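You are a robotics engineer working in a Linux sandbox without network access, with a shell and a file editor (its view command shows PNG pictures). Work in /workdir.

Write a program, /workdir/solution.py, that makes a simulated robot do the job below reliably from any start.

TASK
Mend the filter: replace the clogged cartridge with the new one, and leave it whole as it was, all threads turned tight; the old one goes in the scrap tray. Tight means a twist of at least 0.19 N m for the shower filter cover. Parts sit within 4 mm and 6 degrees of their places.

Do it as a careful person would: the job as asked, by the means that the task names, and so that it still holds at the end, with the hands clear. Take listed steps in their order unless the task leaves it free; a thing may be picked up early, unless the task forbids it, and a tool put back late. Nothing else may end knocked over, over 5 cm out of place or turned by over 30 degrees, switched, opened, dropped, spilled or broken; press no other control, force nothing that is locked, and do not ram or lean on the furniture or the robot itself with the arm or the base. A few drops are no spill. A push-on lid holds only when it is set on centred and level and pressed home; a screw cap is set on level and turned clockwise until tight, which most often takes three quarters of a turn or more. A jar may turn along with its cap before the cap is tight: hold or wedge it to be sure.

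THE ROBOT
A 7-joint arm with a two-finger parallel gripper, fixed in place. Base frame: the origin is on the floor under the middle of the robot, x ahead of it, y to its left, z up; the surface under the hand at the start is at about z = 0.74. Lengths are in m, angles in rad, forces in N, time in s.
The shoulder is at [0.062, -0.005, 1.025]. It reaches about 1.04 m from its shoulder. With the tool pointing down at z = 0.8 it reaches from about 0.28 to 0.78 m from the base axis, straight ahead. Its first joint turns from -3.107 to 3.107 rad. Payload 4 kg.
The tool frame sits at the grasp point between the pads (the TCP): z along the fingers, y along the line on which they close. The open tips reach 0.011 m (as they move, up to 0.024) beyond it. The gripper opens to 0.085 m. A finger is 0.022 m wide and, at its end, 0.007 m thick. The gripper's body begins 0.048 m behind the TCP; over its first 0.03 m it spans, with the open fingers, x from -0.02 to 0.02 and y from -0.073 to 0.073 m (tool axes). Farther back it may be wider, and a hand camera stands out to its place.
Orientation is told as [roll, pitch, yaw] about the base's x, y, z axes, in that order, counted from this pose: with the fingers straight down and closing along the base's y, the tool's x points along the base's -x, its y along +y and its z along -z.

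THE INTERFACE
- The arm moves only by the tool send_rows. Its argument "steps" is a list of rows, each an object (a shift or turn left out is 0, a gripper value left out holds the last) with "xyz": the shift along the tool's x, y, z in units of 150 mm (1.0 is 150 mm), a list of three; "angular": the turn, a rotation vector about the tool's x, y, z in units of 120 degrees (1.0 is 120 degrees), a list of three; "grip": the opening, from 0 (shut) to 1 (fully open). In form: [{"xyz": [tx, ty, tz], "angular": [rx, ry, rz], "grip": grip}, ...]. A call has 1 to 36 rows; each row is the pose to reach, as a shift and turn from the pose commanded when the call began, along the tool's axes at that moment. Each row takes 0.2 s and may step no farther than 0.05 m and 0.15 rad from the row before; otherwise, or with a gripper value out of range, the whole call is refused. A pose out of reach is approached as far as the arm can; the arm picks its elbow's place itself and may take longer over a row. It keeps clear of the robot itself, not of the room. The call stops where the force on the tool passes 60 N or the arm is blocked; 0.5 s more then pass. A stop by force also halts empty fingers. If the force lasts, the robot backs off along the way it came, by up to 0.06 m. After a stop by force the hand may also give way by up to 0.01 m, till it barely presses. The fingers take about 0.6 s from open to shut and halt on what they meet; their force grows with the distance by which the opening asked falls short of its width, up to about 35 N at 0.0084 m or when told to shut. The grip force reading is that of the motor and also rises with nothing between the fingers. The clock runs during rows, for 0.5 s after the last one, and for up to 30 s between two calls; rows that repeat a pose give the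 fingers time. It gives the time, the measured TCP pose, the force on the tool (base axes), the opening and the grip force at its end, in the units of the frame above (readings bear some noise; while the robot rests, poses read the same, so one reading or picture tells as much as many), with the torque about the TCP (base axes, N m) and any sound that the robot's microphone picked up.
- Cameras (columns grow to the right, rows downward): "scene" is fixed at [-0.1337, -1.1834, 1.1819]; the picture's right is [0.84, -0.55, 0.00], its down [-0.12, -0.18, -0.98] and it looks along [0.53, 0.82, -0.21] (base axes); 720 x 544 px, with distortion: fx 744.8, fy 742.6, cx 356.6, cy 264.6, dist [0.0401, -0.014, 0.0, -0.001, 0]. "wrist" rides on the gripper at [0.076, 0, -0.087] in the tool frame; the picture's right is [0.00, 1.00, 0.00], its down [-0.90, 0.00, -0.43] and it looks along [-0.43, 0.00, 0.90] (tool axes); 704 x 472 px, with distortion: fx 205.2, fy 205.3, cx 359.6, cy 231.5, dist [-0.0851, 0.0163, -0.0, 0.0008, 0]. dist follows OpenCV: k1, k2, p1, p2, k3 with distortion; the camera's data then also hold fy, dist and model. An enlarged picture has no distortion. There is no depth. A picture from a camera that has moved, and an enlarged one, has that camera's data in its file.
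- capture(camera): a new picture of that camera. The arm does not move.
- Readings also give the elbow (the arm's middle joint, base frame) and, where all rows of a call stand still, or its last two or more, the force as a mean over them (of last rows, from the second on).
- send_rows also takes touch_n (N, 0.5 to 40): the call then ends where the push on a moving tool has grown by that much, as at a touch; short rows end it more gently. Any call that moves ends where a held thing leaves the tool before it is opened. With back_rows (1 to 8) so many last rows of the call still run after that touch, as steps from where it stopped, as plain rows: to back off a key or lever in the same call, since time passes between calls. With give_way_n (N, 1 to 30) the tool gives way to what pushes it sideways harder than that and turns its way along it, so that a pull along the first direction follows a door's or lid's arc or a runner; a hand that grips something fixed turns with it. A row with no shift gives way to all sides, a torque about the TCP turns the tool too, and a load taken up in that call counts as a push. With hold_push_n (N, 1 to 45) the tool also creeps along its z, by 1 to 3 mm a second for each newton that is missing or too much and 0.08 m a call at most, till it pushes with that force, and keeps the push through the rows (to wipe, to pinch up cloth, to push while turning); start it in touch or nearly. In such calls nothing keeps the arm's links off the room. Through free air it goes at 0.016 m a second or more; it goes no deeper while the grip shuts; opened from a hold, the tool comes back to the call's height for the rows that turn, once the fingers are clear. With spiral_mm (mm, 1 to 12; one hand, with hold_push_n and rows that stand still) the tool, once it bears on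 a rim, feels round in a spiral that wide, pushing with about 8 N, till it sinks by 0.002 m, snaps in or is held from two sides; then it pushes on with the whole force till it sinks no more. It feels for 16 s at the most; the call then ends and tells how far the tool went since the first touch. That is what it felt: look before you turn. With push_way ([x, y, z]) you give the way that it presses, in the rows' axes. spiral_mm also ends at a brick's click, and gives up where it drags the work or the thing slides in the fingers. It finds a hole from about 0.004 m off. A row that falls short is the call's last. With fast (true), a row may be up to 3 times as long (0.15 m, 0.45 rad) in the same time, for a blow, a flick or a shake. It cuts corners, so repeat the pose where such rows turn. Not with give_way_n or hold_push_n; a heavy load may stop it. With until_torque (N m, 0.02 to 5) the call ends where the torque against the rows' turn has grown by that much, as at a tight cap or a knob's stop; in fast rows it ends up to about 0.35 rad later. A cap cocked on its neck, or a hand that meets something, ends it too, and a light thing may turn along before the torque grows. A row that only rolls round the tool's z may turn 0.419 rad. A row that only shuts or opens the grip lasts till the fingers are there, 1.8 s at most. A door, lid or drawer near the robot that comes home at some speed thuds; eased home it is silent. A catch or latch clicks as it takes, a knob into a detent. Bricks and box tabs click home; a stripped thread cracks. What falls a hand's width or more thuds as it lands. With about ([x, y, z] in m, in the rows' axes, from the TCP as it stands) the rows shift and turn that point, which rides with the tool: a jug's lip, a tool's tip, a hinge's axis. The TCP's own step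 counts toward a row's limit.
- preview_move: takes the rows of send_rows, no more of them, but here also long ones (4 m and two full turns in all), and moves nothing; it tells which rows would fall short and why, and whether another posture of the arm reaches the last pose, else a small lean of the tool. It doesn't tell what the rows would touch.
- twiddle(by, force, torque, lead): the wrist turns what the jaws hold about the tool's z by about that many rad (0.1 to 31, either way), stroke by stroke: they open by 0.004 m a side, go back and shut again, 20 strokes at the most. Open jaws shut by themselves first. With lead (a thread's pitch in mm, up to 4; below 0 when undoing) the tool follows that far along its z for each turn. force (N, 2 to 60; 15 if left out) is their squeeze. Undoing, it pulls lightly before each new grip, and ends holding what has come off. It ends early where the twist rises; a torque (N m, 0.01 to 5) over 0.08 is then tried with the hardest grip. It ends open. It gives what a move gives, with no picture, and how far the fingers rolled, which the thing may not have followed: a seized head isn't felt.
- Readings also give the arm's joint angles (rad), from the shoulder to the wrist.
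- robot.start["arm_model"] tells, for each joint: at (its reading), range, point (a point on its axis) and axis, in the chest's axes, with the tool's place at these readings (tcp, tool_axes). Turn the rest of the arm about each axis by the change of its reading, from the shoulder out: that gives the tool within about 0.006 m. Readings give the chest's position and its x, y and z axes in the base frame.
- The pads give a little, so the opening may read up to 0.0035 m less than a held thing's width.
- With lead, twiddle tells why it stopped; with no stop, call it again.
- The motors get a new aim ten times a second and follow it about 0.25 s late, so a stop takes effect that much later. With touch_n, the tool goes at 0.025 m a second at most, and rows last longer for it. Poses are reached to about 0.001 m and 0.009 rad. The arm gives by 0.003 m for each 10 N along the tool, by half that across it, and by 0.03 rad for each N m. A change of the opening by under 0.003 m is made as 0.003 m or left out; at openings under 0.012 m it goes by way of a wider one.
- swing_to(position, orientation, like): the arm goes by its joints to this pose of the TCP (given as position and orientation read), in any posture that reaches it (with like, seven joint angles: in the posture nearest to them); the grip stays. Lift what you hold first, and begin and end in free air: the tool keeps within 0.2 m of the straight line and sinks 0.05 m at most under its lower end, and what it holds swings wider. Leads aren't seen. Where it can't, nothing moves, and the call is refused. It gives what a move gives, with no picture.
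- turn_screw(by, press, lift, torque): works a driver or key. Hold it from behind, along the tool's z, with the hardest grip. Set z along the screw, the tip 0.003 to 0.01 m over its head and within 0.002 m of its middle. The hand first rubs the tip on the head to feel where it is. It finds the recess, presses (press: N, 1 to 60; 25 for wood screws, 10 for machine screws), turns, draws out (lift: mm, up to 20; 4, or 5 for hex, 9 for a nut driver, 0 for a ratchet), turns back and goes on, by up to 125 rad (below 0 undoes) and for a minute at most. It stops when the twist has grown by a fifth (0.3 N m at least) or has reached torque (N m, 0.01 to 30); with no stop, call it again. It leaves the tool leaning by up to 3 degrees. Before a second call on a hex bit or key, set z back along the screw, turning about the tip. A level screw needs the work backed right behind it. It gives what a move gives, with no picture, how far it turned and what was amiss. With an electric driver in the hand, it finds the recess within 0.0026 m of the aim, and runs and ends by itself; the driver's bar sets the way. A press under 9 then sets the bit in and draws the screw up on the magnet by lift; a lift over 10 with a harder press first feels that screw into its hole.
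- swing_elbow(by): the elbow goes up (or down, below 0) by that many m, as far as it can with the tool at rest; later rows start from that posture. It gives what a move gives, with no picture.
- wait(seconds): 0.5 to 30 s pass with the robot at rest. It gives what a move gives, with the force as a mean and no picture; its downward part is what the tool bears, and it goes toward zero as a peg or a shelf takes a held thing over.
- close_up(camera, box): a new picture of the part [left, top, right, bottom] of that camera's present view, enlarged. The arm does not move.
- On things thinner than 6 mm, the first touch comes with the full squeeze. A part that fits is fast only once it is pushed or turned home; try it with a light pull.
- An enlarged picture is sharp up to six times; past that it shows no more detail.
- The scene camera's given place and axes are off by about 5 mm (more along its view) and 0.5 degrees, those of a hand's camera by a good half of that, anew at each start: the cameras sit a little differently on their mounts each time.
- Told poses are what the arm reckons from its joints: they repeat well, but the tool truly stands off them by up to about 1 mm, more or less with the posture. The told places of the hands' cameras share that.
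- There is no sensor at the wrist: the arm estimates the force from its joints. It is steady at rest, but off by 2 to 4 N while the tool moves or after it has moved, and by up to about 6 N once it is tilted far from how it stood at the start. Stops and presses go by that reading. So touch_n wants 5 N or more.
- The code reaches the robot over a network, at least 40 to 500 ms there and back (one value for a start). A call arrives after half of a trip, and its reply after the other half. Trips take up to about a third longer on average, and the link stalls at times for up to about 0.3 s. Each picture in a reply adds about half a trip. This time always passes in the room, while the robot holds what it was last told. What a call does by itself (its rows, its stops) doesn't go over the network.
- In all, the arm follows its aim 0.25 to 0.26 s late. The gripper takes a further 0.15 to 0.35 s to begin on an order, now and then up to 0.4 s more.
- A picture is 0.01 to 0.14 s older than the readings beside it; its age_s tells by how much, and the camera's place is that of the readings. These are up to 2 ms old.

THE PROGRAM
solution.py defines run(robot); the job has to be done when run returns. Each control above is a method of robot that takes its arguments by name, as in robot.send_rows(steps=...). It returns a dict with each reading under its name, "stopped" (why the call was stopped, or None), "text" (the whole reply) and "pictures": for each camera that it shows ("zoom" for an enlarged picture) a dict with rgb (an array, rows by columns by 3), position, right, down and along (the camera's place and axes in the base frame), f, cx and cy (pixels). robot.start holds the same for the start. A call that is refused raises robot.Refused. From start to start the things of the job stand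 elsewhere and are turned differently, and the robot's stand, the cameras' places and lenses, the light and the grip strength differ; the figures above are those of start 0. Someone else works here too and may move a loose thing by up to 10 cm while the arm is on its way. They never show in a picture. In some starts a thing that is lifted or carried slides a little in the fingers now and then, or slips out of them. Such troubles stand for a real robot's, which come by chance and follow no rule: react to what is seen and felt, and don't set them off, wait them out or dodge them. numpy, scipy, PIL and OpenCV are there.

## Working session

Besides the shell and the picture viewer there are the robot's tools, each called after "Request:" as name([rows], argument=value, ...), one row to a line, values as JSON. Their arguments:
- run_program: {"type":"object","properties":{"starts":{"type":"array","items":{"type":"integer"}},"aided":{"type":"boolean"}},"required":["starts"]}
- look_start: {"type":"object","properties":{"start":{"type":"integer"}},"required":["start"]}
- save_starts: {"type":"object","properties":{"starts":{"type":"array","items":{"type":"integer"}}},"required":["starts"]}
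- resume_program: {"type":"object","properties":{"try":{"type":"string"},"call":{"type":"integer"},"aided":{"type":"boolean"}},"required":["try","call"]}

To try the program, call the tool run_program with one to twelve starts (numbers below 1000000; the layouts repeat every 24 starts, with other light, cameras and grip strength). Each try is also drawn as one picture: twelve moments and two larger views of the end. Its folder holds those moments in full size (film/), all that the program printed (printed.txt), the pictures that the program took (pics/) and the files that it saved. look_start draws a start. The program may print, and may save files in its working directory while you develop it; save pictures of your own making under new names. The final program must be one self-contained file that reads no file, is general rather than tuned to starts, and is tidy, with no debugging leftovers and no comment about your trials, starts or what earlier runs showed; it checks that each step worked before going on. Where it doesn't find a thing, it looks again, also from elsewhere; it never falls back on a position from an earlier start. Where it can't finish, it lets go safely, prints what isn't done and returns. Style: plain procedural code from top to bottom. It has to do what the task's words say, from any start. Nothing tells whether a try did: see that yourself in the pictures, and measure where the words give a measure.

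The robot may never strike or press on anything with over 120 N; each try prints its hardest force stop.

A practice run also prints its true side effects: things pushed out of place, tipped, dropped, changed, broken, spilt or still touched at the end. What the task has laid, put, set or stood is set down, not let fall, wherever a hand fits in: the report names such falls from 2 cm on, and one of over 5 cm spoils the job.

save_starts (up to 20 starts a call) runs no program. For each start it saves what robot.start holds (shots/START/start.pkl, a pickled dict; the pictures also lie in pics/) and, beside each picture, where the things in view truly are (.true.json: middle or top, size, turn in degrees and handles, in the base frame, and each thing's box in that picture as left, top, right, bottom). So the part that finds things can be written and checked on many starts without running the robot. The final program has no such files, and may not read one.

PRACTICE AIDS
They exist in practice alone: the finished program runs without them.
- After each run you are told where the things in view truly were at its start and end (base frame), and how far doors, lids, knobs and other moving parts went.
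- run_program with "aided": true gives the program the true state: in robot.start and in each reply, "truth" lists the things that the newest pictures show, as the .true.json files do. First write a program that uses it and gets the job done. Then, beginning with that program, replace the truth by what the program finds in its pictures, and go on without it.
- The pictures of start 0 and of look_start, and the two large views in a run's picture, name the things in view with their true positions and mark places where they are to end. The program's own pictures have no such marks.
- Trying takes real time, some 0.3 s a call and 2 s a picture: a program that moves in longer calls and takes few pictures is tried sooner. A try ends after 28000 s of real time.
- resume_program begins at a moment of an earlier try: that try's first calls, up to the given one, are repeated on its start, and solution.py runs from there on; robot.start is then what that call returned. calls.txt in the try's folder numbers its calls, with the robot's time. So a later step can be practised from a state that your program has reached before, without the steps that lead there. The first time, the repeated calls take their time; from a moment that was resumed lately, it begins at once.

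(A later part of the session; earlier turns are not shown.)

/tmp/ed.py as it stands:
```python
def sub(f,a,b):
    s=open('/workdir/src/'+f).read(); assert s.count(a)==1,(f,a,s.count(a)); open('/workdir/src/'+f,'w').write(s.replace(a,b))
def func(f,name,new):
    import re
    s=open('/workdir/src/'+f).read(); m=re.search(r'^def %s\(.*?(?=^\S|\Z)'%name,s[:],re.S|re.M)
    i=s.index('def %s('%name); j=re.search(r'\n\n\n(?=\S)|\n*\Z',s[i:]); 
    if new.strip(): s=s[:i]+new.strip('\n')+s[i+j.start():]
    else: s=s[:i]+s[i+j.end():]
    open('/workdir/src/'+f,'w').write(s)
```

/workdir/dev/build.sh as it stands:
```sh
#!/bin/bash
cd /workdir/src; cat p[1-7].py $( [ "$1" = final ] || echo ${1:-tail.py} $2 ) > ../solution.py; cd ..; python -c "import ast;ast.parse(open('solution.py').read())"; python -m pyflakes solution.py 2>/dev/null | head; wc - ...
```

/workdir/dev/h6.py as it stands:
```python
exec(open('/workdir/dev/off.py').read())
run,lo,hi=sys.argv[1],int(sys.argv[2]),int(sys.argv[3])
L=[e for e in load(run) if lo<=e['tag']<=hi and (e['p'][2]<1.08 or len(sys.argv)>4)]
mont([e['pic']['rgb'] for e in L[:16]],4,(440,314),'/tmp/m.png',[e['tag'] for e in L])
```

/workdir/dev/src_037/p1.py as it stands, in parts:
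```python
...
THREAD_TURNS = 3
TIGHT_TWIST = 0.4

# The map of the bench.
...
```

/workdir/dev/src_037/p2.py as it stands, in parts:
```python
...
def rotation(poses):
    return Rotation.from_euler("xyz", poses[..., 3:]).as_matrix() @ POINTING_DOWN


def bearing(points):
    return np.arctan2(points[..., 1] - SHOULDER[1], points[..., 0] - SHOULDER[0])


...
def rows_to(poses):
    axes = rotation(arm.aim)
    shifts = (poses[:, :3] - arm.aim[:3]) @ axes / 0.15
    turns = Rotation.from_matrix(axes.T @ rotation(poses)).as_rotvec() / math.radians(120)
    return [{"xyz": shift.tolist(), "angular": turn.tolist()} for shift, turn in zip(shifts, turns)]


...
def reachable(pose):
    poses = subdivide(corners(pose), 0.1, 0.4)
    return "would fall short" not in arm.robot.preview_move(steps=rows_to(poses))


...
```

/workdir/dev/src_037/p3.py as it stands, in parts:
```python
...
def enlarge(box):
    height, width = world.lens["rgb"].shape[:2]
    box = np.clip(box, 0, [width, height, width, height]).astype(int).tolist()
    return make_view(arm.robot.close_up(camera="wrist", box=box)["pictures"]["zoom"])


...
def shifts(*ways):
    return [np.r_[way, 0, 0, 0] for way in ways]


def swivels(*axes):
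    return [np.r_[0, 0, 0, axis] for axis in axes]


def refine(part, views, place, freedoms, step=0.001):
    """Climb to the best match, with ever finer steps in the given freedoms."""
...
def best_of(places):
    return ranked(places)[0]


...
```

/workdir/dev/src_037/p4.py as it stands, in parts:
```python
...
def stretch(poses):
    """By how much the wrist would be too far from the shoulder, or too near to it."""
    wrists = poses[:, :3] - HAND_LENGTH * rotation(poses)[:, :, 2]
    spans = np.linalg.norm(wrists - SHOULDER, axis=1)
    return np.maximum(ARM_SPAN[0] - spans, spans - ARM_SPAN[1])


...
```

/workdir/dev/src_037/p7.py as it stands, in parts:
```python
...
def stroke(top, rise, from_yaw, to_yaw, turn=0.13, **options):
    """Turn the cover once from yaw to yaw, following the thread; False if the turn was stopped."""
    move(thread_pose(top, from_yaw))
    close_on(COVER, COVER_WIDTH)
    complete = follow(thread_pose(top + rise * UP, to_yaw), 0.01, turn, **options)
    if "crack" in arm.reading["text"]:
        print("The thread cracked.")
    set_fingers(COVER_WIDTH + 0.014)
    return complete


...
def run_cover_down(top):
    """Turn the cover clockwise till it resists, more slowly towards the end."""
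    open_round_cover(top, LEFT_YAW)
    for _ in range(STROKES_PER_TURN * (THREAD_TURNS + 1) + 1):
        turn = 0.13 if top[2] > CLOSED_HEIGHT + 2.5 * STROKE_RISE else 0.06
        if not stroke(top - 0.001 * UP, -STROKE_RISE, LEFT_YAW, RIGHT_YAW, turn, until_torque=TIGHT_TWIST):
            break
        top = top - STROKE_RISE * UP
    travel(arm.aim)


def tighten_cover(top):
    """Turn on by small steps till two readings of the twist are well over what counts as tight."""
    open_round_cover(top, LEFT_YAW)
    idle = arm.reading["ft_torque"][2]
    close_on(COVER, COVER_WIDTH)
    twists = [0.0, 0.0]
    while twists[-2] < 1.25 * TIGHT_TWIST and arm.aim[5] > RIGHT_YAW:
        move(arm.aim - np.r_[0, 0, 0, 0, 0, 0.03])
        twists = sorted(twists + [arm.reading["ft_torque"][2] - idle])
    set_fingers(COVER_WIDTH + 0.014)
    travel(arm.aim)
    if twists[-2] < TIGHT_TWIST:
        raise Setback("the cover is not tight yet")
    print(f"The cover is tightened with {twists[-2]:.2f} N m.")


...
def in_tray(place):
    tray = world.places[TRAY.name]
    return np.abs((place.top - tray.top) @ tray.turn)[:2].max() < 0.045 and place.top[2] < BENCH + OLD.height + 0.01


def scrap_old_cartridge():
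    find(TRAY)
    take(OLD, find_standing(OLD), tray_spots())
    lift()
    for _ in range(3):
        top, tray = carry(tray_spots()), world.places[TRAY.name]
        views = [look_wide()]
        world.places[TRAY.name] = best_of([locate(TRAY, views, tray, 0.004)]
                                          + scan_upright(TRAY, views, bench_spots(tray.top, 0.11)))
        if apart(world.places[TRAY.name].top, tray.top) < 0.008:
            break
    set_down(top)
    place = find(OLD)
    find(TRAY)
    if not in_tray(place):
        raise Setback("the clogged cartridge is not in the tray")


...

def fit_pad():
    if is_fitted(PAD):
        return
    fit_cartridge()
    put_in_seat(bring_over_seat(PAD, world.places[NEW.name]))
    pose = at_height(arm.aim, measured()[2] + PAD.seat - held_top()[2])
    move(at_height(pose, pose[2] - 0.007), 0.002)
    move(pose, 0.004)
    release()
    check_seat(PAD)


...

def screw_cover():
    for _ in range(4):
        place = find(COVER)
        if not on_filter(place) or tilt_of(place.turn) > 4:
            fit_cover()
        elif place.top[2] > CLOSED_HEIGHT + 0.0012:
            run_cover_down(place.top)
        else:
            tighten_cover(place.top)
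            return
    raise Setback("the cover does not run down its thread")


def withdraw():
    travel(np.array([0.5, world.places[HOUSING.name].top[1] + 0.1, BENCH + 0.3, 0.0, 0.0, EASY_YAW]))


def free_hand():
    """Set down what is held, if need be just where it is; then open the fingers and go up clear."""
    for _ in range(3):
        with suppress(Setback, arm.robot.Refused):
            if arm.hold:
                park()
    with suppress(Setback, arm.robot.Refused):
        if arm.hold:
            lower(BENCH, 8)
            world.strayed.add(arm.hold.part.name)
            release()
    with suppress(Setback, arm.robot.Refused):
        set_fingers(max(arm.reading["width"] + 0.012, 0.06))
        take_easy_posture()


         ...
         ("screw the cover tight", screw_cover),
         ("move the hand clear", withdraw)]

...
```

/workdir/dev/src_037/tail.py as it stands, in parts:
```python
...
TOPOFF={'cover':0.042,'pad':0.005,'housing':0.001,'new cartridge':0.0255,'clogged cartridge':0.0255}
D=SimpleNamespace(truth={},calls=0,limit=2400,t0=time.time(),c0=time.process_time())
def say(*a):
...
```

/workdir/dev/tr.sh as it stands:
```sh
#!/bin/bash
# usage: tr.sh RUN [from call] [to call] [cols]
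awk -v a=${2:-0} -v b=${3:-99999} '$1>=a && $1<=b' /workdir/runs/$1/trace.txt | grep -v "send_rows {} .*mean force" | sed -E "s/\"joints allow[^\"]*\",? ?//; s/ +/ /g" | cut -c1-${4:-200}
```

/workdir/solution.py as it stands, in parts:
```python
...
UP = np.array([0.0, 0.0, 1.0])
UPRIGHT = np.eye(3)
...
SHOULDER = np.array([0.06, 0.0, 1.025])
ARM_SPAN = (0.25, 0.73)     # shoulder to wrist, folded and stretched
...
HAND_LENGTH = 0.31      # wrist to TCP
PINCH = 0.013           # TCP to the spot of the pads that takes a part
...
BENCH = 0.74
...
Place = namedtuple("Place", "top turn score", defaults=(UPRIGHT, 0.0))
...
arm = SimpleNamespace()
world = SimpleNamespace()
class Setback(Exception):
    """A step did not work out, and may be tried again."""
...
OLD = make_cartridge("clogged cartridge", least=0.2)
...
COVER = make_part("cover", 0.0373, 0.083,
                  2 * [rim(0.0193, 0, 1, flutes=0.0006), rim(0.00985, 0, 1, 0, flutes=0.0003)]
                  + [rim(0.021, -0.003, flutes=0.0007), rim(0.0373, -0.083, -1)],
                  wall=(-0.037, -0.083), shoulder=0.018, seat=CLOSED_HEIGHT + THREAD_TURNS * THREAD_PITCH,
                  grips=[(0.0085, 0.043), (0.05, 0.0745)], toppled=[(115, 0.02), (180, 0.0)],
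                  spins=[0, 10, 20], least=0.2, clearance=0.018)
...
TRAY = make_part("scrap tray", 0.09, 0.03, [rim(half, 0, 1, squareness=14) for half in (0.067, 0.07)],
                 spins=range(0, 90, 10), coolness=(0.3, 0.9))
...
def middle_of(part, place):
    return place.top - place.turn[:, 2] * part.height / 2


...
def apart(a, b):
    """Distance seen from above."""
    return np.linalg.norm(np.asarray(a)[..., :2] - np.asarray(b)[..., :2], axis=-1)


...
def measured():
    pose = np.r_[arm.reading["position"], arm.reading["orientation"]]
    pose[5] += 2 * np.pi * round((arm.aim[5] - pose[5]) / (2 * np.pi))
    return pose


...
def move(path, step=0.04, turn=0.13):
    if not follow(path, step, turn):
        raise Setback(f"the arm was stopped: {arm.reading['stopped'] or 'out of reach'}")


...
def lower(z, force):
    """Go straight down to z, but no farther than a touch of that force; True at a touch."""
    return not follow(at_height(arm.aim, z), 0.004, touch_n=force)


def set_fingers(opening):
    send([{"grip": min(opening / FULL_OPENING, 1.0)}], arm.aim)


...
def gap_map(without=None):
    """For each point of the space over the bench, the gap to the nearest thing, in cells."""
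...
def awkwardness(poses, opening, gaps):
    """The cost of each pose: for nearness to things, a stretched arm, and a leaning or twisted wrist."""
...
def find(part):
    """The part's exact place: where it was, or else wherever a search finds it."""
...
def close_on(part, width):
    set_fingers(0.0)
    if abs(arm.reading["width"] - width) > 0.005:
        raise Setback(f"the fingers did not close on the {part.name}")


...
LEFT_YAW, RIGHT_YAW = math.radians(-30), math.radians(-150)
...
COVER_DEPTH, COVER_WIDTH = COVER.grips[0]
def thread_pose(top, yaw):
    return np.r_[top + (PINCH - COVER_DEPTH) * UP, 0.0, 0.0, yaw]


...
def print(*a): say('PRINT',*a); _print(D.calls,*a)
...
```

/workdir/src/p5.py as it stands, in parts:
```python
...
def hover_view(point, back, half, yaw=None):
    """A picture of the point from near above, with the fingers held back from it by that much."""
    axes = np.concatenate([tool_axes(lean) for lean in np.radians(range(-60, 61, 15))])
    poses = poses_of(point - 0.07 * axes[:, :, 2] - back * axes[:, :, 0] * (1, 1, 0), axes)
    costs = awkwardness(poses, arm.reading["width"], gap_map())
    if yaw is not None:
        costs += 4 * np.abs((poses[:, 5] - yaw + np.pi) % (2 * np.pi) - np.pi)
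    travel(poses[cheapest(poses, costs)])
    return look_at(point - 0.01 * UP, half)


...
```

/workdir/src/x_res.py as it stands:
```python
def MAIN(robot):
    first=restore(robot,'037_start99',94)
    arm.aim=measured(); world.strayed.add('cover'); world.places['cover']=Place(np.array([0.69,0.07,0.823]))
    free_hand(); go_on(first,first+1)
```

```bash
cd /workdir; dev/tr.sh 038_start99 0 470 250 | grep -v "send_rows" | awk '/preview short/{ if (n++<3) print; next} {n=0; print}' | cut -c1-250; python dev/h6.py 038_start99 0 470
```

```text
 99 298.3 == set the cover aside real 201 cpu 0
112 318.9 guess cover [805.2, 282.5, 760.0] tilt 114.8 sc 0.34 err [-4.4, -1.1, -0.4] true tilt 116
112 318.9 guess cover [683.2, -10.3, 911.0] tilt 16.5 sc 0.18 err [-137.5, -339.0, 92.7] true tilt 116
112 318.9 guess cover [679.0, -47.5, 893.0] tilt 16.2 sc 0.18 err [-136.9, -359.5, 74.7] true tilt 116
112 318.9 guess cover [884.8, 310.0, 760.0] tilt 115.1 sc 0.15 err [86.0, -34.5, -0.2] true tilt 116
113 318.9 preview short would fall short: row 7, 8 (row 7: joint 4 at its end (1 is at the shoulder); short by 0.075 m and 0.052 rad; another posture of the arm reaches the l
114 318.9 preview short would fall short: row 7 (row 7: joint 4 at its end (1 is at the shoulder); short by 0.047 m and 0.052 rad; another posture of the arm reaches the last
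115 318.9 preview short would fall short: row 7 (row 7: joint 4 at its end (1 is at the shoulder); short by 0.023 m and 0.017 rad; another posture of the arm reaches the last
152 371.2 fit None
158 378.0 fit None
159 378.0 preview short would fall short: row 4, 5, 6 (row 4: joint 4 at its end (1 is at the shoulder); short by 0.062 m and 0.262 rad; another posture of the arm reaches th
160 378.0 preview short would fall short: row 3, 4, 5 (row 3: joint 4 at its end (1 is at the shoulder); short by 0.032 m and 0.122 rad; another posture of the arm reaches th
161 378.0 preview short would fall short: row 4, 5, 6, 7 (row 4: joint 4 at its end (1 is at the shoulder); short by 0.034 m and 0.14 rad; another posture of the arm reaches 
211 403.8 fit None
212 403.8 preview short would fall short: row 1, 2, 3, 4, 5, 6, 7, 8 (row 1: joint 4 at its end (1 is at the shoulder); short by 0.001 m and 0.052 rad; another posture of the
213 403.8 preview short would fall short: row 1, 2, 3, 4, 5, 6, 7, 8 (row 1: joint 4 at its end (1 is at the shoulder); short by 0.001 m and 0.052 rad; another posture of the
214 403.8 preview short would fall short: row 1, 2, 3, 4, 5, 6, 7, 8, 9 (row 1: joint 4 at its end (1 is at the shoulder); short by 0.001 m and 0.052 rad; another posture of 
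232 413.0 fit None
232 413.0 PRINT Trying to set the cover aside: the cover is not to be seen.
249 443.4 guess cover [805.8, 283.0, 760.0] tilt 115.0 sc 0.32 err [-3.8, -0.7, -0.2] true tilt 116
249 443.4 guess cover [683.2, -10.6, 911.0] tilt 14.4 sc 0.18 err [-136.8, -337.1, 92.3] true tilt 116
249 443.4 guess cover [680.2, -12.6, 884.0] tilt 30.6 sc 0.17 err [-131.5, -346.5, 69.8] true tilt 116
249 443.4 guess cover [886.2, 311.2, 760.0] tilt 114.8 sc 0.14 err [87.5, -33.5, -0.4] true tilt 116
250 443.4 preview short would fall short: row 7, 8 (row 7: joint 4 at its end (1 is at the shoulder); short by 0.075 m and 0.052 rad; another posture of the arm reaches the l
251 443.4 preview short would fall short: row 7 (row 7: joint 4 at its end (1 is at the shoulder); short by 0.048 m and 0.052 rad; another posture of the arm reaches the last
252 443.4 preview short would fall short: row 7 (row 7: joint 4 at its end (1 is at the shoulder); short by 0.024 m and 0.017 rad; another posture of the arm reaches the last
289 497.3 fit None
295 503.4 fit None
296 503.4 preview short would fall short: row 4, 5, 6 (row 4: joint 4 at its end (1 is at the shoulder); short by 0.07 m and 0.332 rad; another posture of the arm reaches the
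297 503.4 preview short would fall short: row 3, 4, 5 (row 3: joint 4 at its end (1 is at the shoulder); short by 0.039 m and 0.157 rad; another posture of the arm reaches th
298 503.4 preview short would fall short: row 4, 5, 6, 7 (row 4: joint 4 at its end (1 is at the shoulder); short by 0.036 m and 0.157 rad; another posture of the arm reaches
371 530.2 fit None
371 530.2 PRINT Trying to set the cover aside: the cover is not to be seen.
388 561.1 guess cover [805.1, 282.4, 760.0] tilt 114.4 sc 0.33 err [-4.3, -1.1, -0.6] true tilt 116
388 561.1 guess cover [693.6, -64.1, 875.0] tilt 30.0 sc 0.17 err [-132.1, -361.1, 60.6] true tilt 116
388 561.1 guess cover [680.6, -12.3, 884.0] tilt 30.3 sc 0.17 err [-131.5, -346.4, 69.7] true tilt 116
388 561.1 guess cover [882.8, 308.0, 760.0] tilt 115.1 sc 0.14 err [83.7, -36.8, -0.2] true tilt 116
389 561.1 preview short would fall short: row 7, 8 (row 7: joint 4 at its end (1 is at the shoulder); short by 0.075 m and 0.052 rad; another posture of the arm reaches the l
390 561.1 preview short would fall short: row 7 (row 7: joint 4 at its end (1 is at the shoulder); short by 0.05 m and 0.052 rad; another posture of the arm reaches the last 
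391 561.1 preview short would fall short: row 7 (row 7: joint 4 at its end (1 is at the shoulder); short by 0.024 m and 0.017 rad; another posture of the arm reaches the last
424 609.1 fit cover [808.2, 284.0, 760.1] tilt 116.3 sc 0.43 err [-1.6, 0.0, 0.7] true tilt 116
425 609.1 preview short would fall short: row 2, 3, 4 (row 2: joint 4 at its end (1 is at the shoulder); short by 0.051 m and 0.244 rad; another posture of the arm reaches th
426 609.1 grip cover [824.8, 312.8, 787.2] [-31.0, 64.0, -137.0] lean -50
436 630.8 gauge cover [808.3, 283.2, 760.3] tilt 116.5 sc 0.00 err [-0.8, -0.7, 1.1] true tilt 117 off [-38.3, 0.0, -19.1] lean -50.0 bias 0.0 w 0.0752
438 634.5 gauge cover [808.6, 283.4, 812.6] tilt 116.5 sc 0.00 err [-0.5, -1.5, 0.4] true tilt 117 off [-38.3, 0.0, -19.1] lean -50.0 bias -0.1 w 0.0752
439 634.5 preview short would fall short: row 3, 4, 5, 6 (row 3: joint 4 at its end (1 is at the shoulder); short by 0.002 m and 0.262 rad; another posture of the arm reaches
440 634.5 preview short would fall short: row 3, 4, 5, 6, 7 (row 3: joint 4 at its end (1 is at the shoulder); short by 0.001 m and 0.227 rad; another posture of the arm reac
441 634.5 preview short would fall short: row 3, 4, 5, 6, 7 (row 3: joint 4 at its end (1 is at the shoulder); short by 0.001 m and 0.227 rad; another posture of the arm reac
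463 634.5 carry SETBACK the arm cannot reach there
463 634.5 PRINT Trying to set the cover aside: the arm cannot reach there.
464 641.1 gauge cover [808.6, 283.4, 812.7] tilt 116.5 sc 0.00 err [-0.5, -1.5, 0.5] true tilt 117 off [-38.3, 0.0, -19.1] lean -50.0 bias -0.1 w 0.0752
465 641.1 preview short would fall short: row 3, 4, 5, 6 (row 3: joint 4 at its end (1 is at the shoulder); short by 0.002 m and 0.262 rad; another posture of the arm reaches
466 641.1 preview short would fall short: row 3, 4, 5, 6, 7 (row 3: joint 4 at its end (1 is at the shoulder); short by 0.001 m and 0.227 rad; another posture of the arm reac
467 641.1 preview short would fall short: row 3, 4, 5, 6, 7 (row 3: joint 4 at its end (1 is at the shoulder); short by 0.001 m and 0.227 rad; another posture of the arm reac
```

View /tmp/m.png

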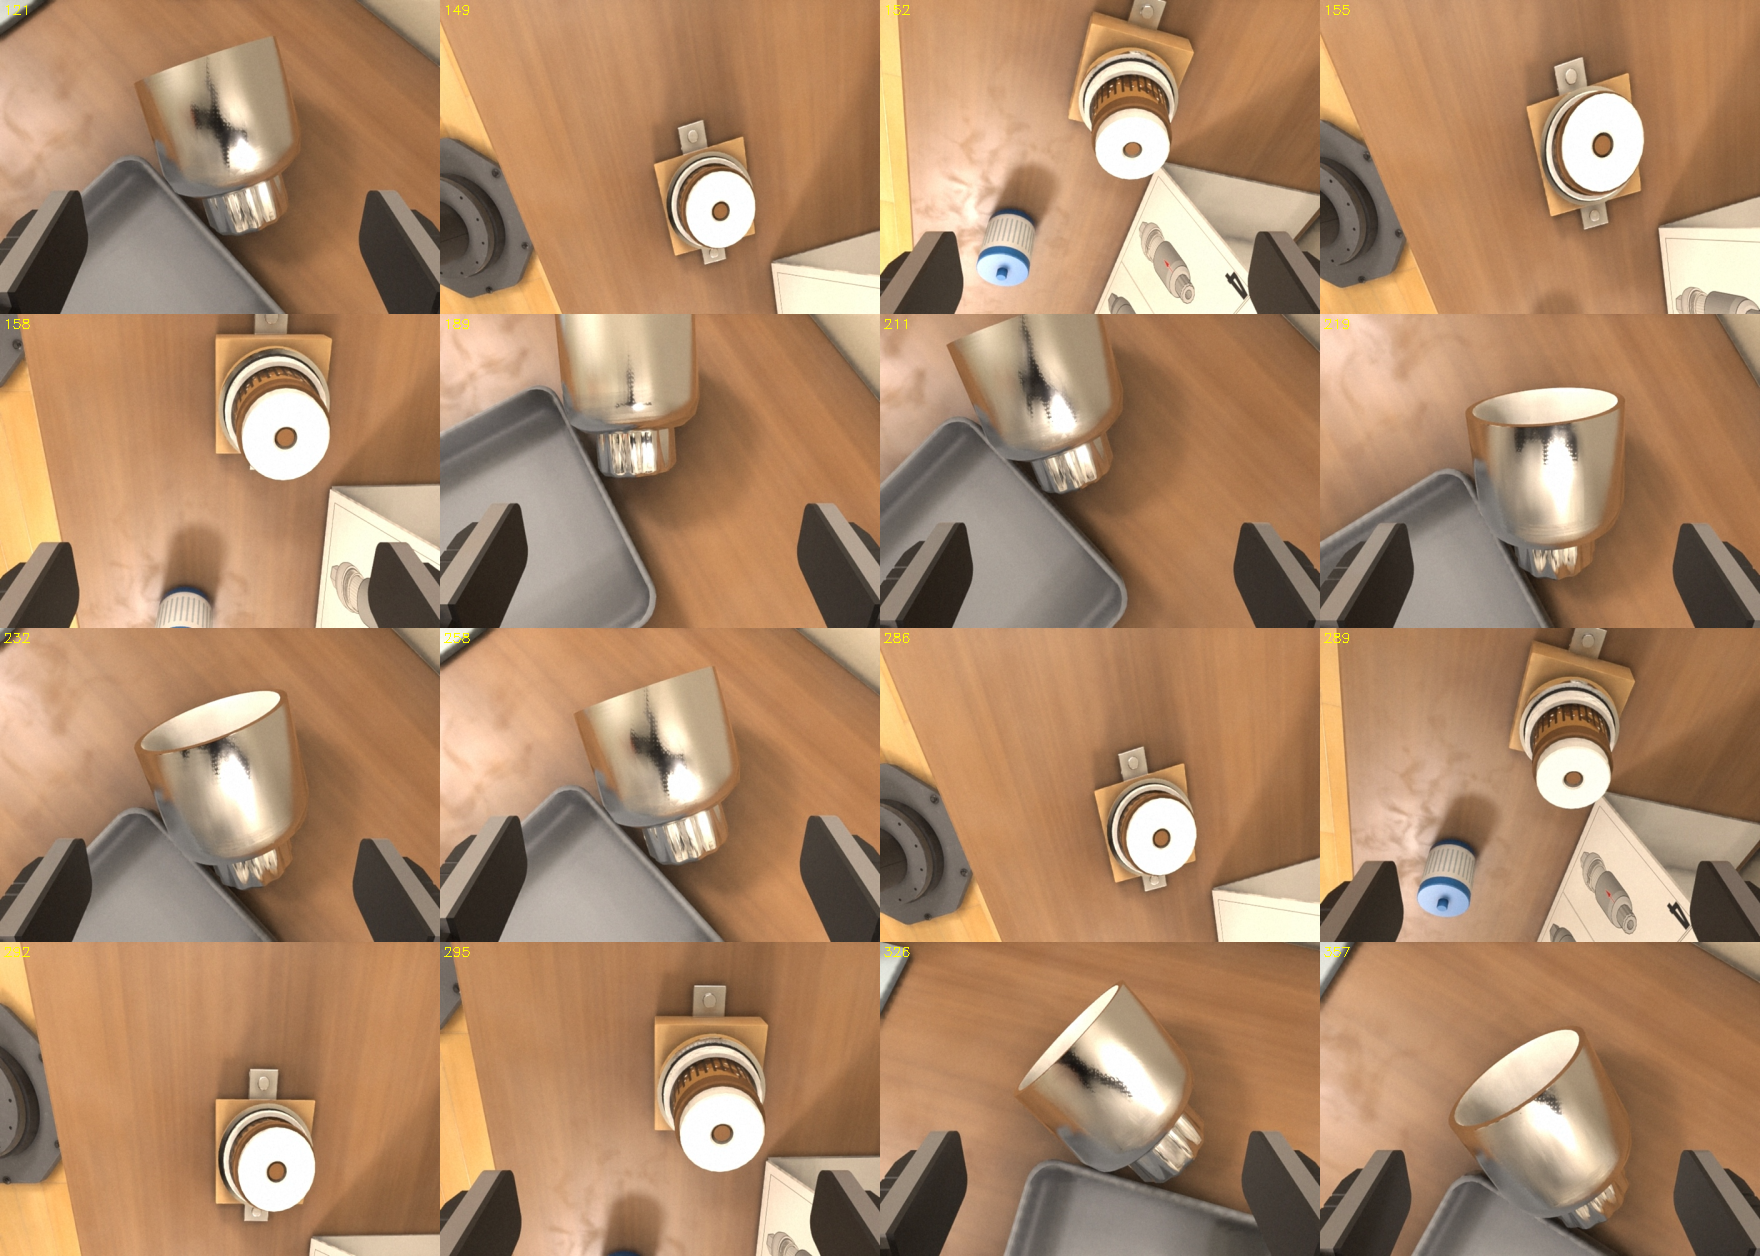

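```bash
cd /workdir; cat > /tmp/e11.py <<'EOF'
import sys; sys.path.insert(0,'/tmp')
from ed import *
func('p2.py','corners','''def wrist_spans(poses):
    return np.linalg.norm(poses[:, :3] - HAND_LENGTH * rotation(poses)[:, :, 2] - SHOULDER, axis=1)


def corners(goal, bend=(0, 0, 0)):
    """A way to the goal, bent aside. A hand that leans far rights itself for it, or the wrist would wind up."""
    ends = np.array([arm.aim, goal])
    between = ends.mean(0)
    if np.abs(ends[:, 3:5]).max() > 0.4 and (apart(*ends) > 0.08 or np.ptp(ends[:, 5]) > 0.3):
        between = np.c_[ends[:, :3], ends[:, 3:5].clip(-0.15, 0.15), ends[:, 5]]
        too_far = (wrist_spans(between) - ARM_SPAN[1] + 0.04).clip(0)
        between[:, :2] -= too_far[:, None] * np.c_[np.cos(bearing(ends)), np.sin(bearing(ends))]
    return np.vstack([arm.aim, between + np.r_[bend, 0, 0, 0], goal])
''')
func('p4.py','stretch','''def stretch(poses):
    """By how much the wrist would be too far from the shoulder, or too near to it."""
    spans = wrist_spans(poses)
    return np.maximum(ARM_SPAN[0] - spans, spans - ARM_SPAN[1])
''')
EOF
python /tmp/e11.py; dev/build.sh tail.py x_res.py; sed -i 's/limit=2400/limit=700/' solution.py
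```

```text
1420 solution.py
```

Request:
resume_program(try="037_start99", call=121, aided=true)

```text
start 99: the program ran to its end; ended at 422 s after 54 calls; force stops 0; side effects: none; picture: runs/039_start99/film.png
truly, at the start (base frame, m): new cartridge middle [0.644, -0.258, 0.773], turned 30.0 degrees; shower filter cover middle [0.715, -0.05, 0.827], turned -90.0 degrees; scrap tray top [0.72, 0.27, 0.744], turned -90.0 degrees; shower filter housing middle [0.715, -0.05, 0.772], turned -90.0 degrees
truly, at the end (base frame, m): new cartridge middle [0.644, -0.258, 0.773], turned 30.0 degrees; sediment pad middle [0.714, -0.05, 0.836], turned -89.0 degrees; shower filter cover middle [0.669, 0.085, 0.782], turned -112.0 degrees; clogged cartridge middle [0.714, -0.05, 0.805], turned -89.0 degrees; scrap tray top [0.718, 0.285, 0.744], turned -89.0 degrees; shower filter housing middle [0.715, -0.05, 0.772], turned -89.0 degrees; scrap tray middle [0.718, 0.285, 0.755], turned -89.0 degrees
148  421.7 end real 126 cpu 53
```

```bash
cd /workdir; dev/tr.sh 039_start99 0 470 250 | grep -v "guess" | awk '/preview short/{ if (n++<2) print; next} {n=0; print}' | cut -c1-230 | head -50
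```

```text
 99 298.3 == set the cover aside real 4 cpu 0
119 363.6 fit cover [808.6, 284.0, 760.2] tilt 116.6 sc 0.43 err [-1.4, -0.1, 1.1] true tilt 116
120 363.6 grip cover [825.3, 313.0, 788.5] [-27.0, 60.0, -132.0] lean -55
130 389.8 gauge cover [808.8, 284.0, 760.7] tilt 116.6 sc 0.00 err [-0.0, -0.1, 1.5] true tilt 117 off [-41.0, 0.0, -15.7] lean -55.0 bias 0.0 w 0.0752
132 393.5 gauge cover [808.6, 284.1, 813.0] tilt 116.6 sc 0.00 err [-0.2, 0.0, 1.8] true tilt 117 off [-41.0, 0.0, -15.7] lean -55.0 bias 0.4 w 0.0752
135 405.0 carried [668.5, 84.9, 823.0] [663.2, 94.1, 798.5] [0.0, -55.0, -60.0]
135 405.0 gauge cover [668.4, 85.5, 841.9] tilt 0.2 sc 0.00 err [-3.6, 5.4, 0.9] true tilt 7 off [-41.0, 0.0, -15.7] lean -55.0 bias 0.4 w 0.0736
139 408.9 send_rows {'touch_n': 8} [0.6635, 0.0939, 0.7852] [-0.005, -0.965, -1.042] F [1.1, -1.5, 0.1] T [0.34, 0.42, 0.12] w 0.0736 ["stopped in row 6: '"]
139 410.9 touch True excess [0.4, 0.0, 4.8]
148 421.7 fit cover [667.5, 84.9, 822.9] tilt 0.3 sc 0.45 err [-1.5, -0.3, -1.1] true tilt 0
148 421.7 end real 126 cpu 53
```

```bash
cd /workdir; cat > /tmp/e12.py <<'EOF'
import sys; sys.path.insert(0,'/tmp')
from ed import *
sub('p7.py','''        print("The thread cracked.")
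''','''        raise Setback("the thread cracked")
''')
func('p7.py','in_tray','''def is_scrapped():
    """Whether the clogged cartridge is seen to rest on the tray's floor."""
    place, tray = find(OLD), find(TRAY)
    inside = np.abs((middle_of(OLD, place) - tray.top) @ tray.turn)[:2].max() < 0.045
    return inside and place.top[2] < BENCH + OLD.height + 0.01
''')
sub('p7.py','''    place = find(OLD)
    find(TRAY)
    if not in_tray(place):
        raise Setback("the clogged cartridge is not in the tray")
''','''    if not is_scrapped():
        raise Setback("the clogged cartridge is not in the tray")
''')
sub('p7.py','''def scrap_old_cartridge():
''','''def scrap_old_cartridge():
    """Stand the clogged cartridge in the tray, following the tray if it is moved meanwhile."""
''')
sub('p7.py','''def withdraw():''','''def check_scrap():
    if not is_scrapped():
        scrap_old_cartridge()


def withdraw():''')
sub('p7.py','''         ("move the hand clear", withdraw)]''','''         ("see that the clogged cartridge is still in the tray", check_scrap),
         ("move the hand clear", withdraw)]''')
sub('p7.py','''            lower(BENCH, 8)
            world.strayed.add(arm.hold.part.name)
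''','''            lower(BENCH, 8)
    with suppress(Setback, arm.robot.Refused):
        if arm.hold:
            world.strayed.add(arm.hold.part.name)
''')
sub('p7.py','''def fit_pad():
''','''def fit_pad():
    """Put the pad on the cartridge's spigot and press it home."""
''')
sub('p7.py','''def screw_cover():
''','''def screw_cover():
    """Run the cover down till it is seen to be level and closed, then tighten it."""
''')
EOF
python /tmp/e12.py; dev/build.sh final; awk 'length>120{print NR": "length": "$0}' solution.py; python - <<'EOF'
import ast,re
s=open('/workdir/solution.py').read(); t=ast.parse(s)
names=[n.name for n in t.body if isinstance(n,(ast.FunctionDef,ast.ClassDef))]
for n in t.body:
    if isinstance(n,ast.Assign):
        for x in ast.walk(n.targets[0]):
            if isinstance(x,ast.Name): names.append(x.id)
    if isinstance(n,(ast.Import,ast.ImportFrom)): names+=[(a.asname or a.name) for a in n.names]
print('used once:',[n for n in names if len(re.findall(r'\b%s\b'%n,s))<2]); print('dups',[n for n in set(names) if names.count(n)>1])
for f in t.body:
    if isinstance(f,ast.FunctionDef):
        st={x.id for x in ast.walk(f) if isinstance(x,ast.Name) and isinstance(x.ctx,ast.Store)}|{a.arg for a in f.args.args}
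        ld={x.id for x in ast.walk(f) if isinstance(x,ast.Name) and isinstance(x.ctx,ast.Load)}
        if st-ld-{'_'}: print(f.name,'unused',st-ld)
        if st&set(names): print(f.name,'shadows',st&set(names))
EOF
grep -n "truth\|open(\|pickle\|start [0-9]" solution.py
```

```text
1349 solution.py
304: 121:     middle = flat * (1 + lens["dist"][0] * spread + lens["dist"][1] * spread ** 2) * lens["f"] + (lens["cx"], lens["cy"])
776: 125:     return max(place, Place(place.top - part.height * place.turn[:, 2], place.turn * (1, -1, -1), place.score), key=evidence)
783: 126:     free = best_of(refine(part, views, level, shifts(*UPRIGHT) + swivels(*level.turn.T[:2]), step) for step in (0.001, 0.003))
used once: []
dups []
rows_to shadows {'shifts'}
```

```bash
cd /workdir; cat > /tmp/e13.py <<'EOF'
import sys; sys.path.insert(0,'/tmp')
from ed import *
sub('p3.py','''    middle = flat * (1 + lens["dist"][0] * spread + lens["dist"][1] * spread ** 2) * lens["f"] + (lens["cx"], lens["cy"])
''','''    distortion = 1 + lens["dist"][0] * spread + lens["dist"][1] * spread ** 2
    middle = flat * distortion * lens["f"] + (lens["cx"], lens["cy"])
''')
sub('p5.py','''    return max(place, Place(place.top - part.height * place.turn[:, 2], place.turn * (1, -1, -1), place.score), key=evidence)
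''','''    flipped = Place(place.top - part.height * place.turn[:, 2], place.turn * (1, -1, -1), place.score)
    return max(place, flipped, key=evidence)
''')
sub('p5.py','''    free = best_of(refine(part, views, level, shifts(*UPRIGHT) + swivels(*level.turn.T[:2]), step) for step in (0.001, 0.003))
''','''    freedoms = shifts(*UPRIGHT) + swivels(*level.turn.T[:2])
    free = best_of(refine(part, views, level, freedoms, step) for step in (0.001, 0.003))
''')
sub('p2.py','''    shifts = (poses[:, :3] - arm.aim[:3]) @ axes / 0.15
''','''    offsets = (poses[:, :3] - arm.aim[:3]) @ axes / 0.15
''')
sub('p2.py','''[{"xyz": shift.tolist(), "angular": turn.tolist()} for shift, turn in zip(shifts, turns)]''','''[{"xyz": offset.tolist(), "angular": turn.tolist()} for offset, turn in zip(offsets, turns)]''')
EOF
python /tmp/e13.py; dev/build.sh final; awk 'length>120{print NR": "length}' solution.py; rm -rf dev/src_040; cp -r src dev/src_040; md5sum solution.py
```

```text
1352 solution.py
5f7a13d9c06b099acf083e5757ed2ef4  solution.py
```

Request:
run_program(starts=[20,21,22,23,105,106])

```text
start 20: the program ran to its end; ended at 952 s after 520 calls; force stops 0; side effects: none; picture: runs/040_start20/film.png
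truly, at the start (base frame, m): new cartridge middle [0.512, -0.273, 0.773], turned 117.0 degrees; shower filter cover middle [0.565, 0.0, 0.827], turned -90.0 degrees; scrap tray top [0.57, 0.32, 0.744], turned -90.0 degrees; shower filter housing middle [0.565, 0.0, 0.772], turned -90.0 degrees; leaflet middle [0.728, -0.274, 0.873], turned -89.0 degrees
truly, at the end (base frame, m): shower filter cover middle [0.565, 0.0, 0.827], turned -92.0 degrees; clogged cartridge middle [0.569, 0.321, 0.777], turned -39.0 degrees; scrap tray top [0.57, 0.32, 0.744], turned -90.0 degrees; shower filter housing middle [0.565, 0.0, 0.772], turned -94.0 degrees; scrap tray middle [0.57, 0.32, 0.755], turned -90.0 degrees
Trying to fit the new cartridge: the new cartridge slipped out of the fingers.
The cover is tightened with 0.64 N m.
The filter is mended.

start 21: the program ran to its end; ended at 975 s after 644 calls; force stops 0; side effects: none; picture: runs/040_start21/film.png
truly, at the start (base frame, m): new cartridge middle [0.625, -0.337, 0.773], turned 11.0 degrees; shower filter cover middle [0.715, -0.1, 0.827], turned -90.0 degrees; scrap tray top [0.72, 0.22, 0.744], turned -90.0 degrees; shower filter housing middle [0.715, -0.1, 0.772], turned -90.0 degrees
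truly, at the end (base frame, m): shower filter cover middle [0.715, -0.1, 0.827], turned -106.0 degrees; clogged cartridge middle [0.719, 0.221, 0.777], turned -42.0 degrees; scrap tray top [0.72, 0.22, 0.744], turned -90.0 degrees; shower filter housing middle [0.715, -0.1, 0.772], turned -94.0 degrees; scrap tray middle [0.72, 0.22, 0.755], turned -90.0 degrees
Trying to screw the cover tight: the cover is not tight yet.
Trying to screw the cover tight: the cover is not tight yet.
The cover is tightened with 0.53 N m.
The filter is mended.

start 22: the program ran to its end; ended at 800 s after 466 calls; force stops 0; side effects: none; picture: runs/040_start22/film.png
truly, at the start (base frame, m): new cartridge middle [0.66, -0.207, 0.773], turned 111.0 degrees; shower filter cover middle [0.715, -0.05, 0.827], turned -90.0 degrees; scrap tray top [0.72, 0.27, 0.744], turned -90.0 degrees; shower filter housing middle [0.715, -0.05, 0.772], turned -90.0 degrees
truly, at the end (base frame, m): shower filter cover middle [0.715, -0.05, 0.827], turned -98.0 degrees; clogged cartridge middle [0.722, 0.271, 0.777], turned -134.0 degrees; scrap tray top [0.72, 0.27, 0.744], turned -90.0 degrees; shower filter housing middle [0.715, -0.05, 0.772], turned -94.0 degrees; scrap tray middle [0.72, 0.27, 0.755], turned -90.0 degrees
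The cover is tightened with 0.67 N m.
The filter is mended.

start 23: the program ran to its end; ended at 797 s after 462 calls; force stops 0; side effects: none; picture: runs/040_start23/film.png
truly, at the start (base frame, m): new cartridge middle [0.636, -0.191, 0.773], turned 5.0 degrees; shower filter cover middle [0.715, -0.05, 0.827], turned -90.0 degrees; scrap tray top [0.72, 0.27, 0.744], turned -90.0 degrees; shower filter housing middle [0.715, -0.05, 0.772], turned -90.0 degrees
truly, at the end (base frame, m): shower filter cover middle [0.715, -0.05, 0.827], turned -98.0 degrees; clogged cartridge middle [0.721, 0.271, 0.777], turned -133.0 degrees; scrap tray top [0.72, 0.27, 0.744], turned -90.0 degrees; shower filter housing middle [0.715, -0.05, 0.772], turned -94.0 degrees; scrap tray middle [0.72, 0.27, 0.755], turned -90.0 degrees
The cover is tightened with 0.58 N m.
The filter is mended.

start 105: the program ran to its end; ended at 937 s after 476 calls; force stops 0; side effects: none; picture: runs/040_start105/film.png
truly, at the start (base frame, m): new cartridge middle [0.507, -0.023, 0.773], turned -145.0 degrees; shower filter cover middle [0.615, 0.05, 0.827], turned -90.0 degrees; scrap tray top [0.62, 0.37, 0.744], turned -90.0 degrees; leaflet middle [0.776, -0.238, 0.873], turned -89.0 degrees
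truly, at the end (base frame, m): shower filter cover middle [0.615, 0.05, 0.827], turned -108.0 degrees; clogged cartridge middle [0.622, 0.371, 0.777], turned -132.0 degrees; scrap tray top [0.62, 0.37, 0.744], turned -90.0 degrees; shower filter housing middle [0.615, 0.05, 0.772], turned -94.0 degrees; scrap tray middle [0.62, 0.37, 0.755], turned -90.0 degrees
Trying to set the cover aside: the cover slipped out of the fingers.
The cover is tightened with 0.55 N m.
The filter is mended.

start 106: the program ran to its end; ended at 792 s after 463 calls; force stops 0; side effects: none; picture: runs/040_start106/film.png
truly, at the start (base frame, m): new cartridge middle [0.571, -0.103, 0.773], turned -73.0 degrees; shower filter cover middle [0.665, -0.1, 0.827], turned -90.0 degrees; scrap tray top [0.67, 0.22, 0.744], turned -90.0 degrees; scrap tray middle [0.67, 0.22, 0.755], turned -90.0 degrees; long divider middle [0.55, 0.565, 0.765], turned -90.0 degrees; short divider middle [0.655, 0.505, 0.765], turned -90.0 degrees; long divider middle [0.6, 0.565, 0.765], turned -90.0 degrees
truly, at the end (base frame, m): shower filter cover middle [0.665, -0.1, 0.827], turned -99.0 degrees; clogged cartridge middle [0.669, 0.22, 0.777], turned 3.0 degrees; scrap tray top [0.67, 0.22, 0.744], turned -90.0 degrees; shower filter housing middle [0.665, -0.1, 0.772], turned -94.0 degrees; scrap tray middle [0.67, 0.22, 0.755], turned -90.0 degrees
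The cover is tightened with 0.77 N m.
The filter is mended.
```

View /workdir/runs/040_start21/film.png

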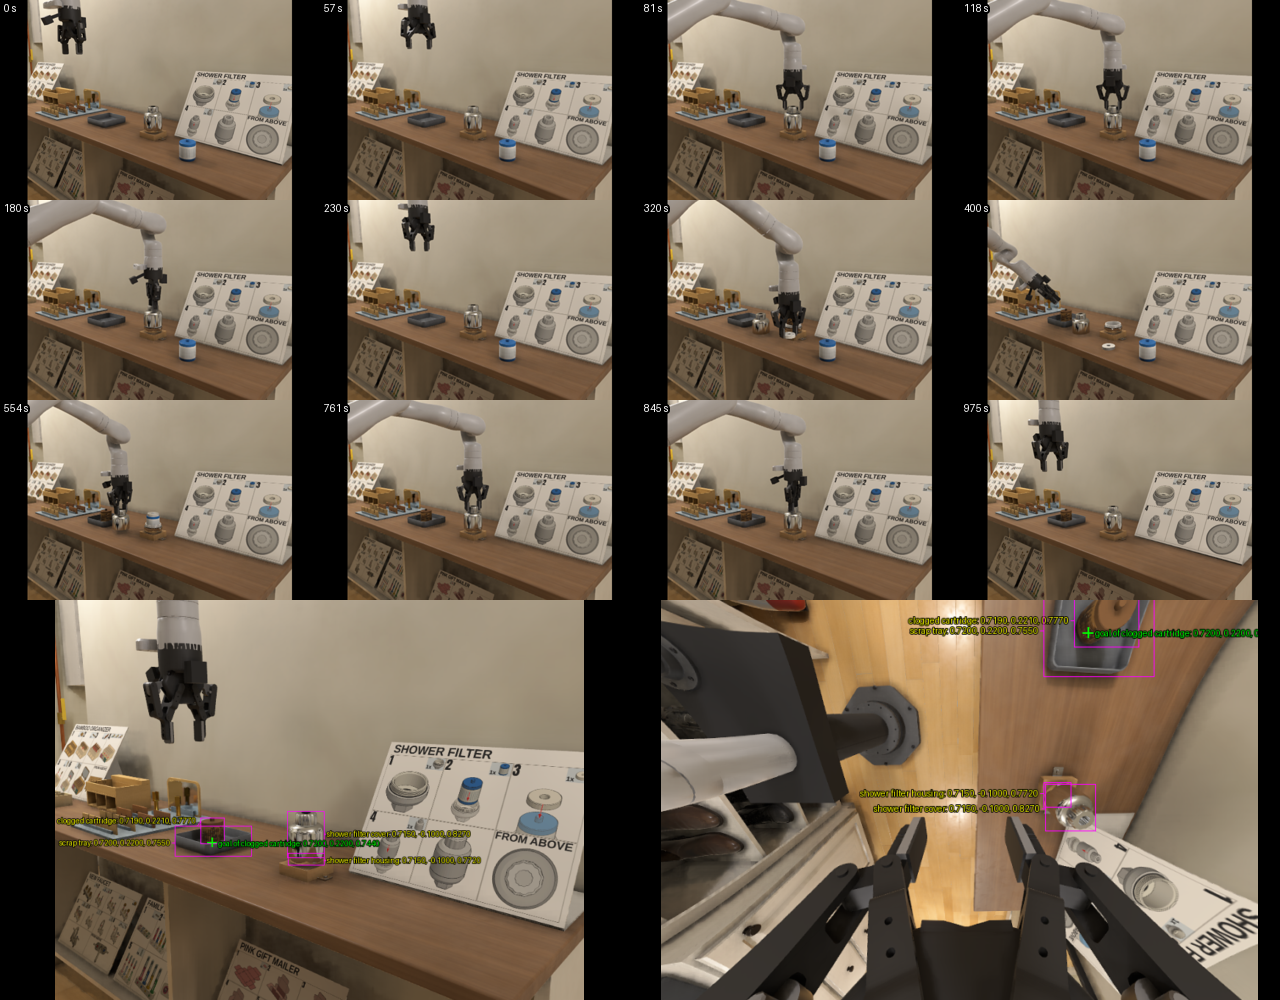

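```bash
cd /workdir; ls runs/040_start21 | head; awk '{k=$4; if (k!=p) {printf "%s[%s %s] ", (n>1?"x"n" ":""), $1, k; n=0}; n++; p=k} END{print ""}' <(tail -n +355 runs/040_start21/calls.txt) | sed 's/preview_move/pv/g; s/send_rows/sr/g; s/close_up/cu/g'
```

```text
calls.txt
film
film.png
pics
printed.txt
solution.py
[355 sr] [356 cu] [357 sr] x9 [366 pv] [367 sr] [368 cu] [369 pv] [370 sr] [371 cu] [372 sr] [373 cu] [374 sr] [375 cu] [376 pv] [377 sr] [378 cu] [379 pv] [380 sr] [381 cu] [382 sr] x34 [416 pv] [417 sr] [418 cu] [419 pv] [420 sr] [421 cu] [422 sr] x81 [503 swing_to] [504 sr] [505 cu] [506 sr] [507 cu] [508 pv] [509 sr] [510 cu] [511 pv] [512 sr] [513 cu] [514 sr] x81 [595 swing_to] [596 sr] [597 cu] [598 sr] [599 cu] [600 pv] [601 sr] [602 cu] [603 pv] [604 sr] [605 cu] [606 sr] x23 [629 cu] [630 sr] [631 cu] [632 pv] [633 sr] [634 cu] [635 pv] [636 sr] [637 cu] [638 pv] [639 sr] [640 cu] [641 pv] [642 sr] [643 cu] [644 sr] 
```

```bash
cd /workdir; sed -n 405,432p runs/040_start21/calls.txt | tr '\n' ';'; cp solution.py dev/final_040.py; cat > src/x_tw.py <<'EOF'
def run(robot):
    arm.robot,arm.hold=robot,None; arm.reading=robot.wait(seconds=0.5); arm.aim=np.r_[arm.reading['position'],arm.reading['orientation']]
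    top=np.r_[arm.aim[:2],arm.aim[2]-(PINCH-COVER_DEPTH)]; print(np.round(arm.aim,4),arm.reading['width'])
    for k in range(3):
        set_fingers(COVER_WIDTH+0.014); move(thread_pose(top-0.0005*k*UP,LEFT_YAW)); idle=arm.reading['ft_torque'][2]
        close_on(COVER,COVER_WIDTH); T=[];W=[];G=[]
        for i in range(70 if k<2 else 45):
            move(arm.aim-np.r_[0,0,0,0,0,0.03]); T.append(round(arm.reading['ft_torque'][2]*100)); W.append(round(arm.reading['width']*1e4)); G.append(round((measured()[5]-arm.aim[5])*1e3))
        print('idle',idle,'force',arm.reading['finger_force'],'\nT',*T,'\nlag',*G,'\nW',*sorted(set(W)))
EOF
cat src/p[1-7].py src/x_tw.py > solution.py
```

```text
405 660.8 s send_rows;406 665.1 s send_rows;407 666.8 s send_rows;408 671.6 s send_rows;409 672.7 s send_rows;410 677.1 s send_rows;411 678.9 s send_rows;412 685.7 s send_rows;413 686.9 s send_rows;414 688.2 s send_rows;415 689.4 s send_rows;416 689.5 s preview_move;417 691.1 s send_rows;418 691.1 s close_up;419 691.2 s preview_move;420 694.4 s send_rows;421 694.5 s close_up;422 696.3 s send_rows;423 699.1 s send_rows;424 700.2 s send_rows;425 703.6 s send_rows;426 705.7 s send_rows;427 706.9 s send_rows;428 708.0 s send_rows;429 709.2 s send_rows;430 710.4 s send_rows;431 711.5 s send_rows;432 712.7 s send_rows;
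```

Request:
resume_program(try="040_start21", call=426)

```text
start 21: the program ran to its end; ended at 942 s after 195 calls; force stops 0; side effects: sf cover is still touched; picture: runs/041_start21/film.png
truly, at the start (base frame, m): new cartridge middle [0.625, -0.337, 0.773], turned 11.0 degrees; shower filter cover middle [0.715, -0.1, 0.827], turned -90.0 degrees; scrap tray top [0.72, 0.22, 0.744], turned -90.0 degrees; shower filter housing middle [0.715, -0.1, 0.772], turned -90.0 degrees
truly, at the end (base frame, m): shower filter cover middle [0.715, -0.1, 0.827], turned -107.0 degrees; clogged cartridge middle [0.719, 0.221, 0.777], turned -42.0 degrees; shower filter housing middle [0.715, -0.1, 0.772], turned -94.0 degrees; leaflet middle [0.871, -0.375, 0.873], turned -90.0 degrees; scrap tray middle [0.72, 0.22, 0.755], turned -90.0 degrees
[ 0.7143 -0.1005  0.8749 -0.002   0.     -0.527 ] 0.044
idle -0.04 force 37.6 
T -3 -15 -10 -15 -12 -4 -6 -19 -8 3 -12 -16 -16 -14 -21 -6 2 1 1 -9 -3 -13 -13 -1 13 2 -15 -14 -7 -15 -4 -3 -10 6 2 -6 -4 5 11 14 -1 10 8 2 -1 -5 -9 -8 -18 -20 -5 10 7 -1 7 4 11 3 -6 -5 6 13 19 21 19 16 14 17 21 13 
lag 4 3 9 8 9 8 8 5 9 7 4 10 8 8 7 8 6 5 10 9 7 7 6 6 7 5 9 8 1 5 3 4 8 8 7 0 4 2 7 5 7 5 4 5 3 7 9 2 6 6 7 7 7 8 6 8 7 1 6 5 5 7 5 6 6 8 2 5 4 4 
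W 440
idle -0.14 force 37.4 
T -5 -14 -9 -6 -1 -12 -10 -14 -10 4 -4 18 21 13 -6 -11 1 3 16 -10 -9 -6 -10 15 5 3 -4 -4 -1 8 0 -9 3 1 -7 -1 -3 2 2 8 3 -7 -7 -6 1 4 -6 -6 -17 1 23 4 6 -3 -3 -8 -1 -10 3 0 -7 -19 -15 -2 10 7 10 0 5 22 
lag 6 4 3 4 5 6 4 6 5 4 8 8 -1 3 4 7 1 5 5 3 7 6 6 5 5 4 4 5 6 5 7 2 6 5 3 4 2 2 8 -1 5 3 2 8 -1 5 2 6 6 -1 3 5 4 4 3 5 3 6 4 6 1 2 7 2 6 5 5 5 8 8 
W 440
idle -0.15 force 37.7 
T 13 10 15 19 16 26 33 37 45 55 73 74 63 60 58 52 34 55 78 83 102 108 93 105 90 81 81 72 67 66 73 55 46 33 38 60 82 94 107 113 95 79 75 81 74 
lag 11 12 9 13 13 11 10 13 14 19 25 24 19 17 21 18 15 15 21 26 33 39 31 31 33 26 25 25 27 26 21 16 15 12 14 17 23 32 34 40 33 30 26 29 26 
W 424 429 432 435 440
```

```bash
cd /workdir; cat > /tmp/e14.py <<'EOF'
import sys; sys.path.insert(0,'/tmp')
from ed import *
sub('p1.py','''TIGHT_TWIST = 0.4
''','''STOPPING_TWIST = 0.4
TIGHT_TWIST = 0.5       # the 0.19 N m asked for, and what the reading may be off by
''')
sub('p7.py','until_torque=TIGHT_TWIST','until_torque=STOPPING_TWIST')
sub('p7.py','''till two readings of the twist are well over what counts as tight."""''','''till two readings of the twist show that the cover is tight."""''')
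sub('p7.py','''idle = arm.reading["ft_torque"][2]''','''idle = max(arm.reading["ft_torque"][2], 0.0)''')
sub('p7.py','while twists[-2] < 1.25 * TIGHT_TWIST and','while twists[-2] < TIGHT_TWIST and')
sub('p5.py','''    costs = awkwardness(poses, arm.reading["width"], gap_map())
''','''    costs = awkwardness(poses, arm.reading["width"], gap_map()) + 20 * (np.abs(poses[:, 4]) > math.radians(35))
''')
EOF
python /tmp/e14.py; dev/build.sh final; awk 'length>120{print NR": "length}' solution.py; rm -rf dev/src_042; cp -r src dev/src_042; cp solution.py dev/final_042.py; md5sum solution.py
```

```text
1353 solution.py
589d5002a1cd4f73d30bbc36f5203fec  solution.py
```

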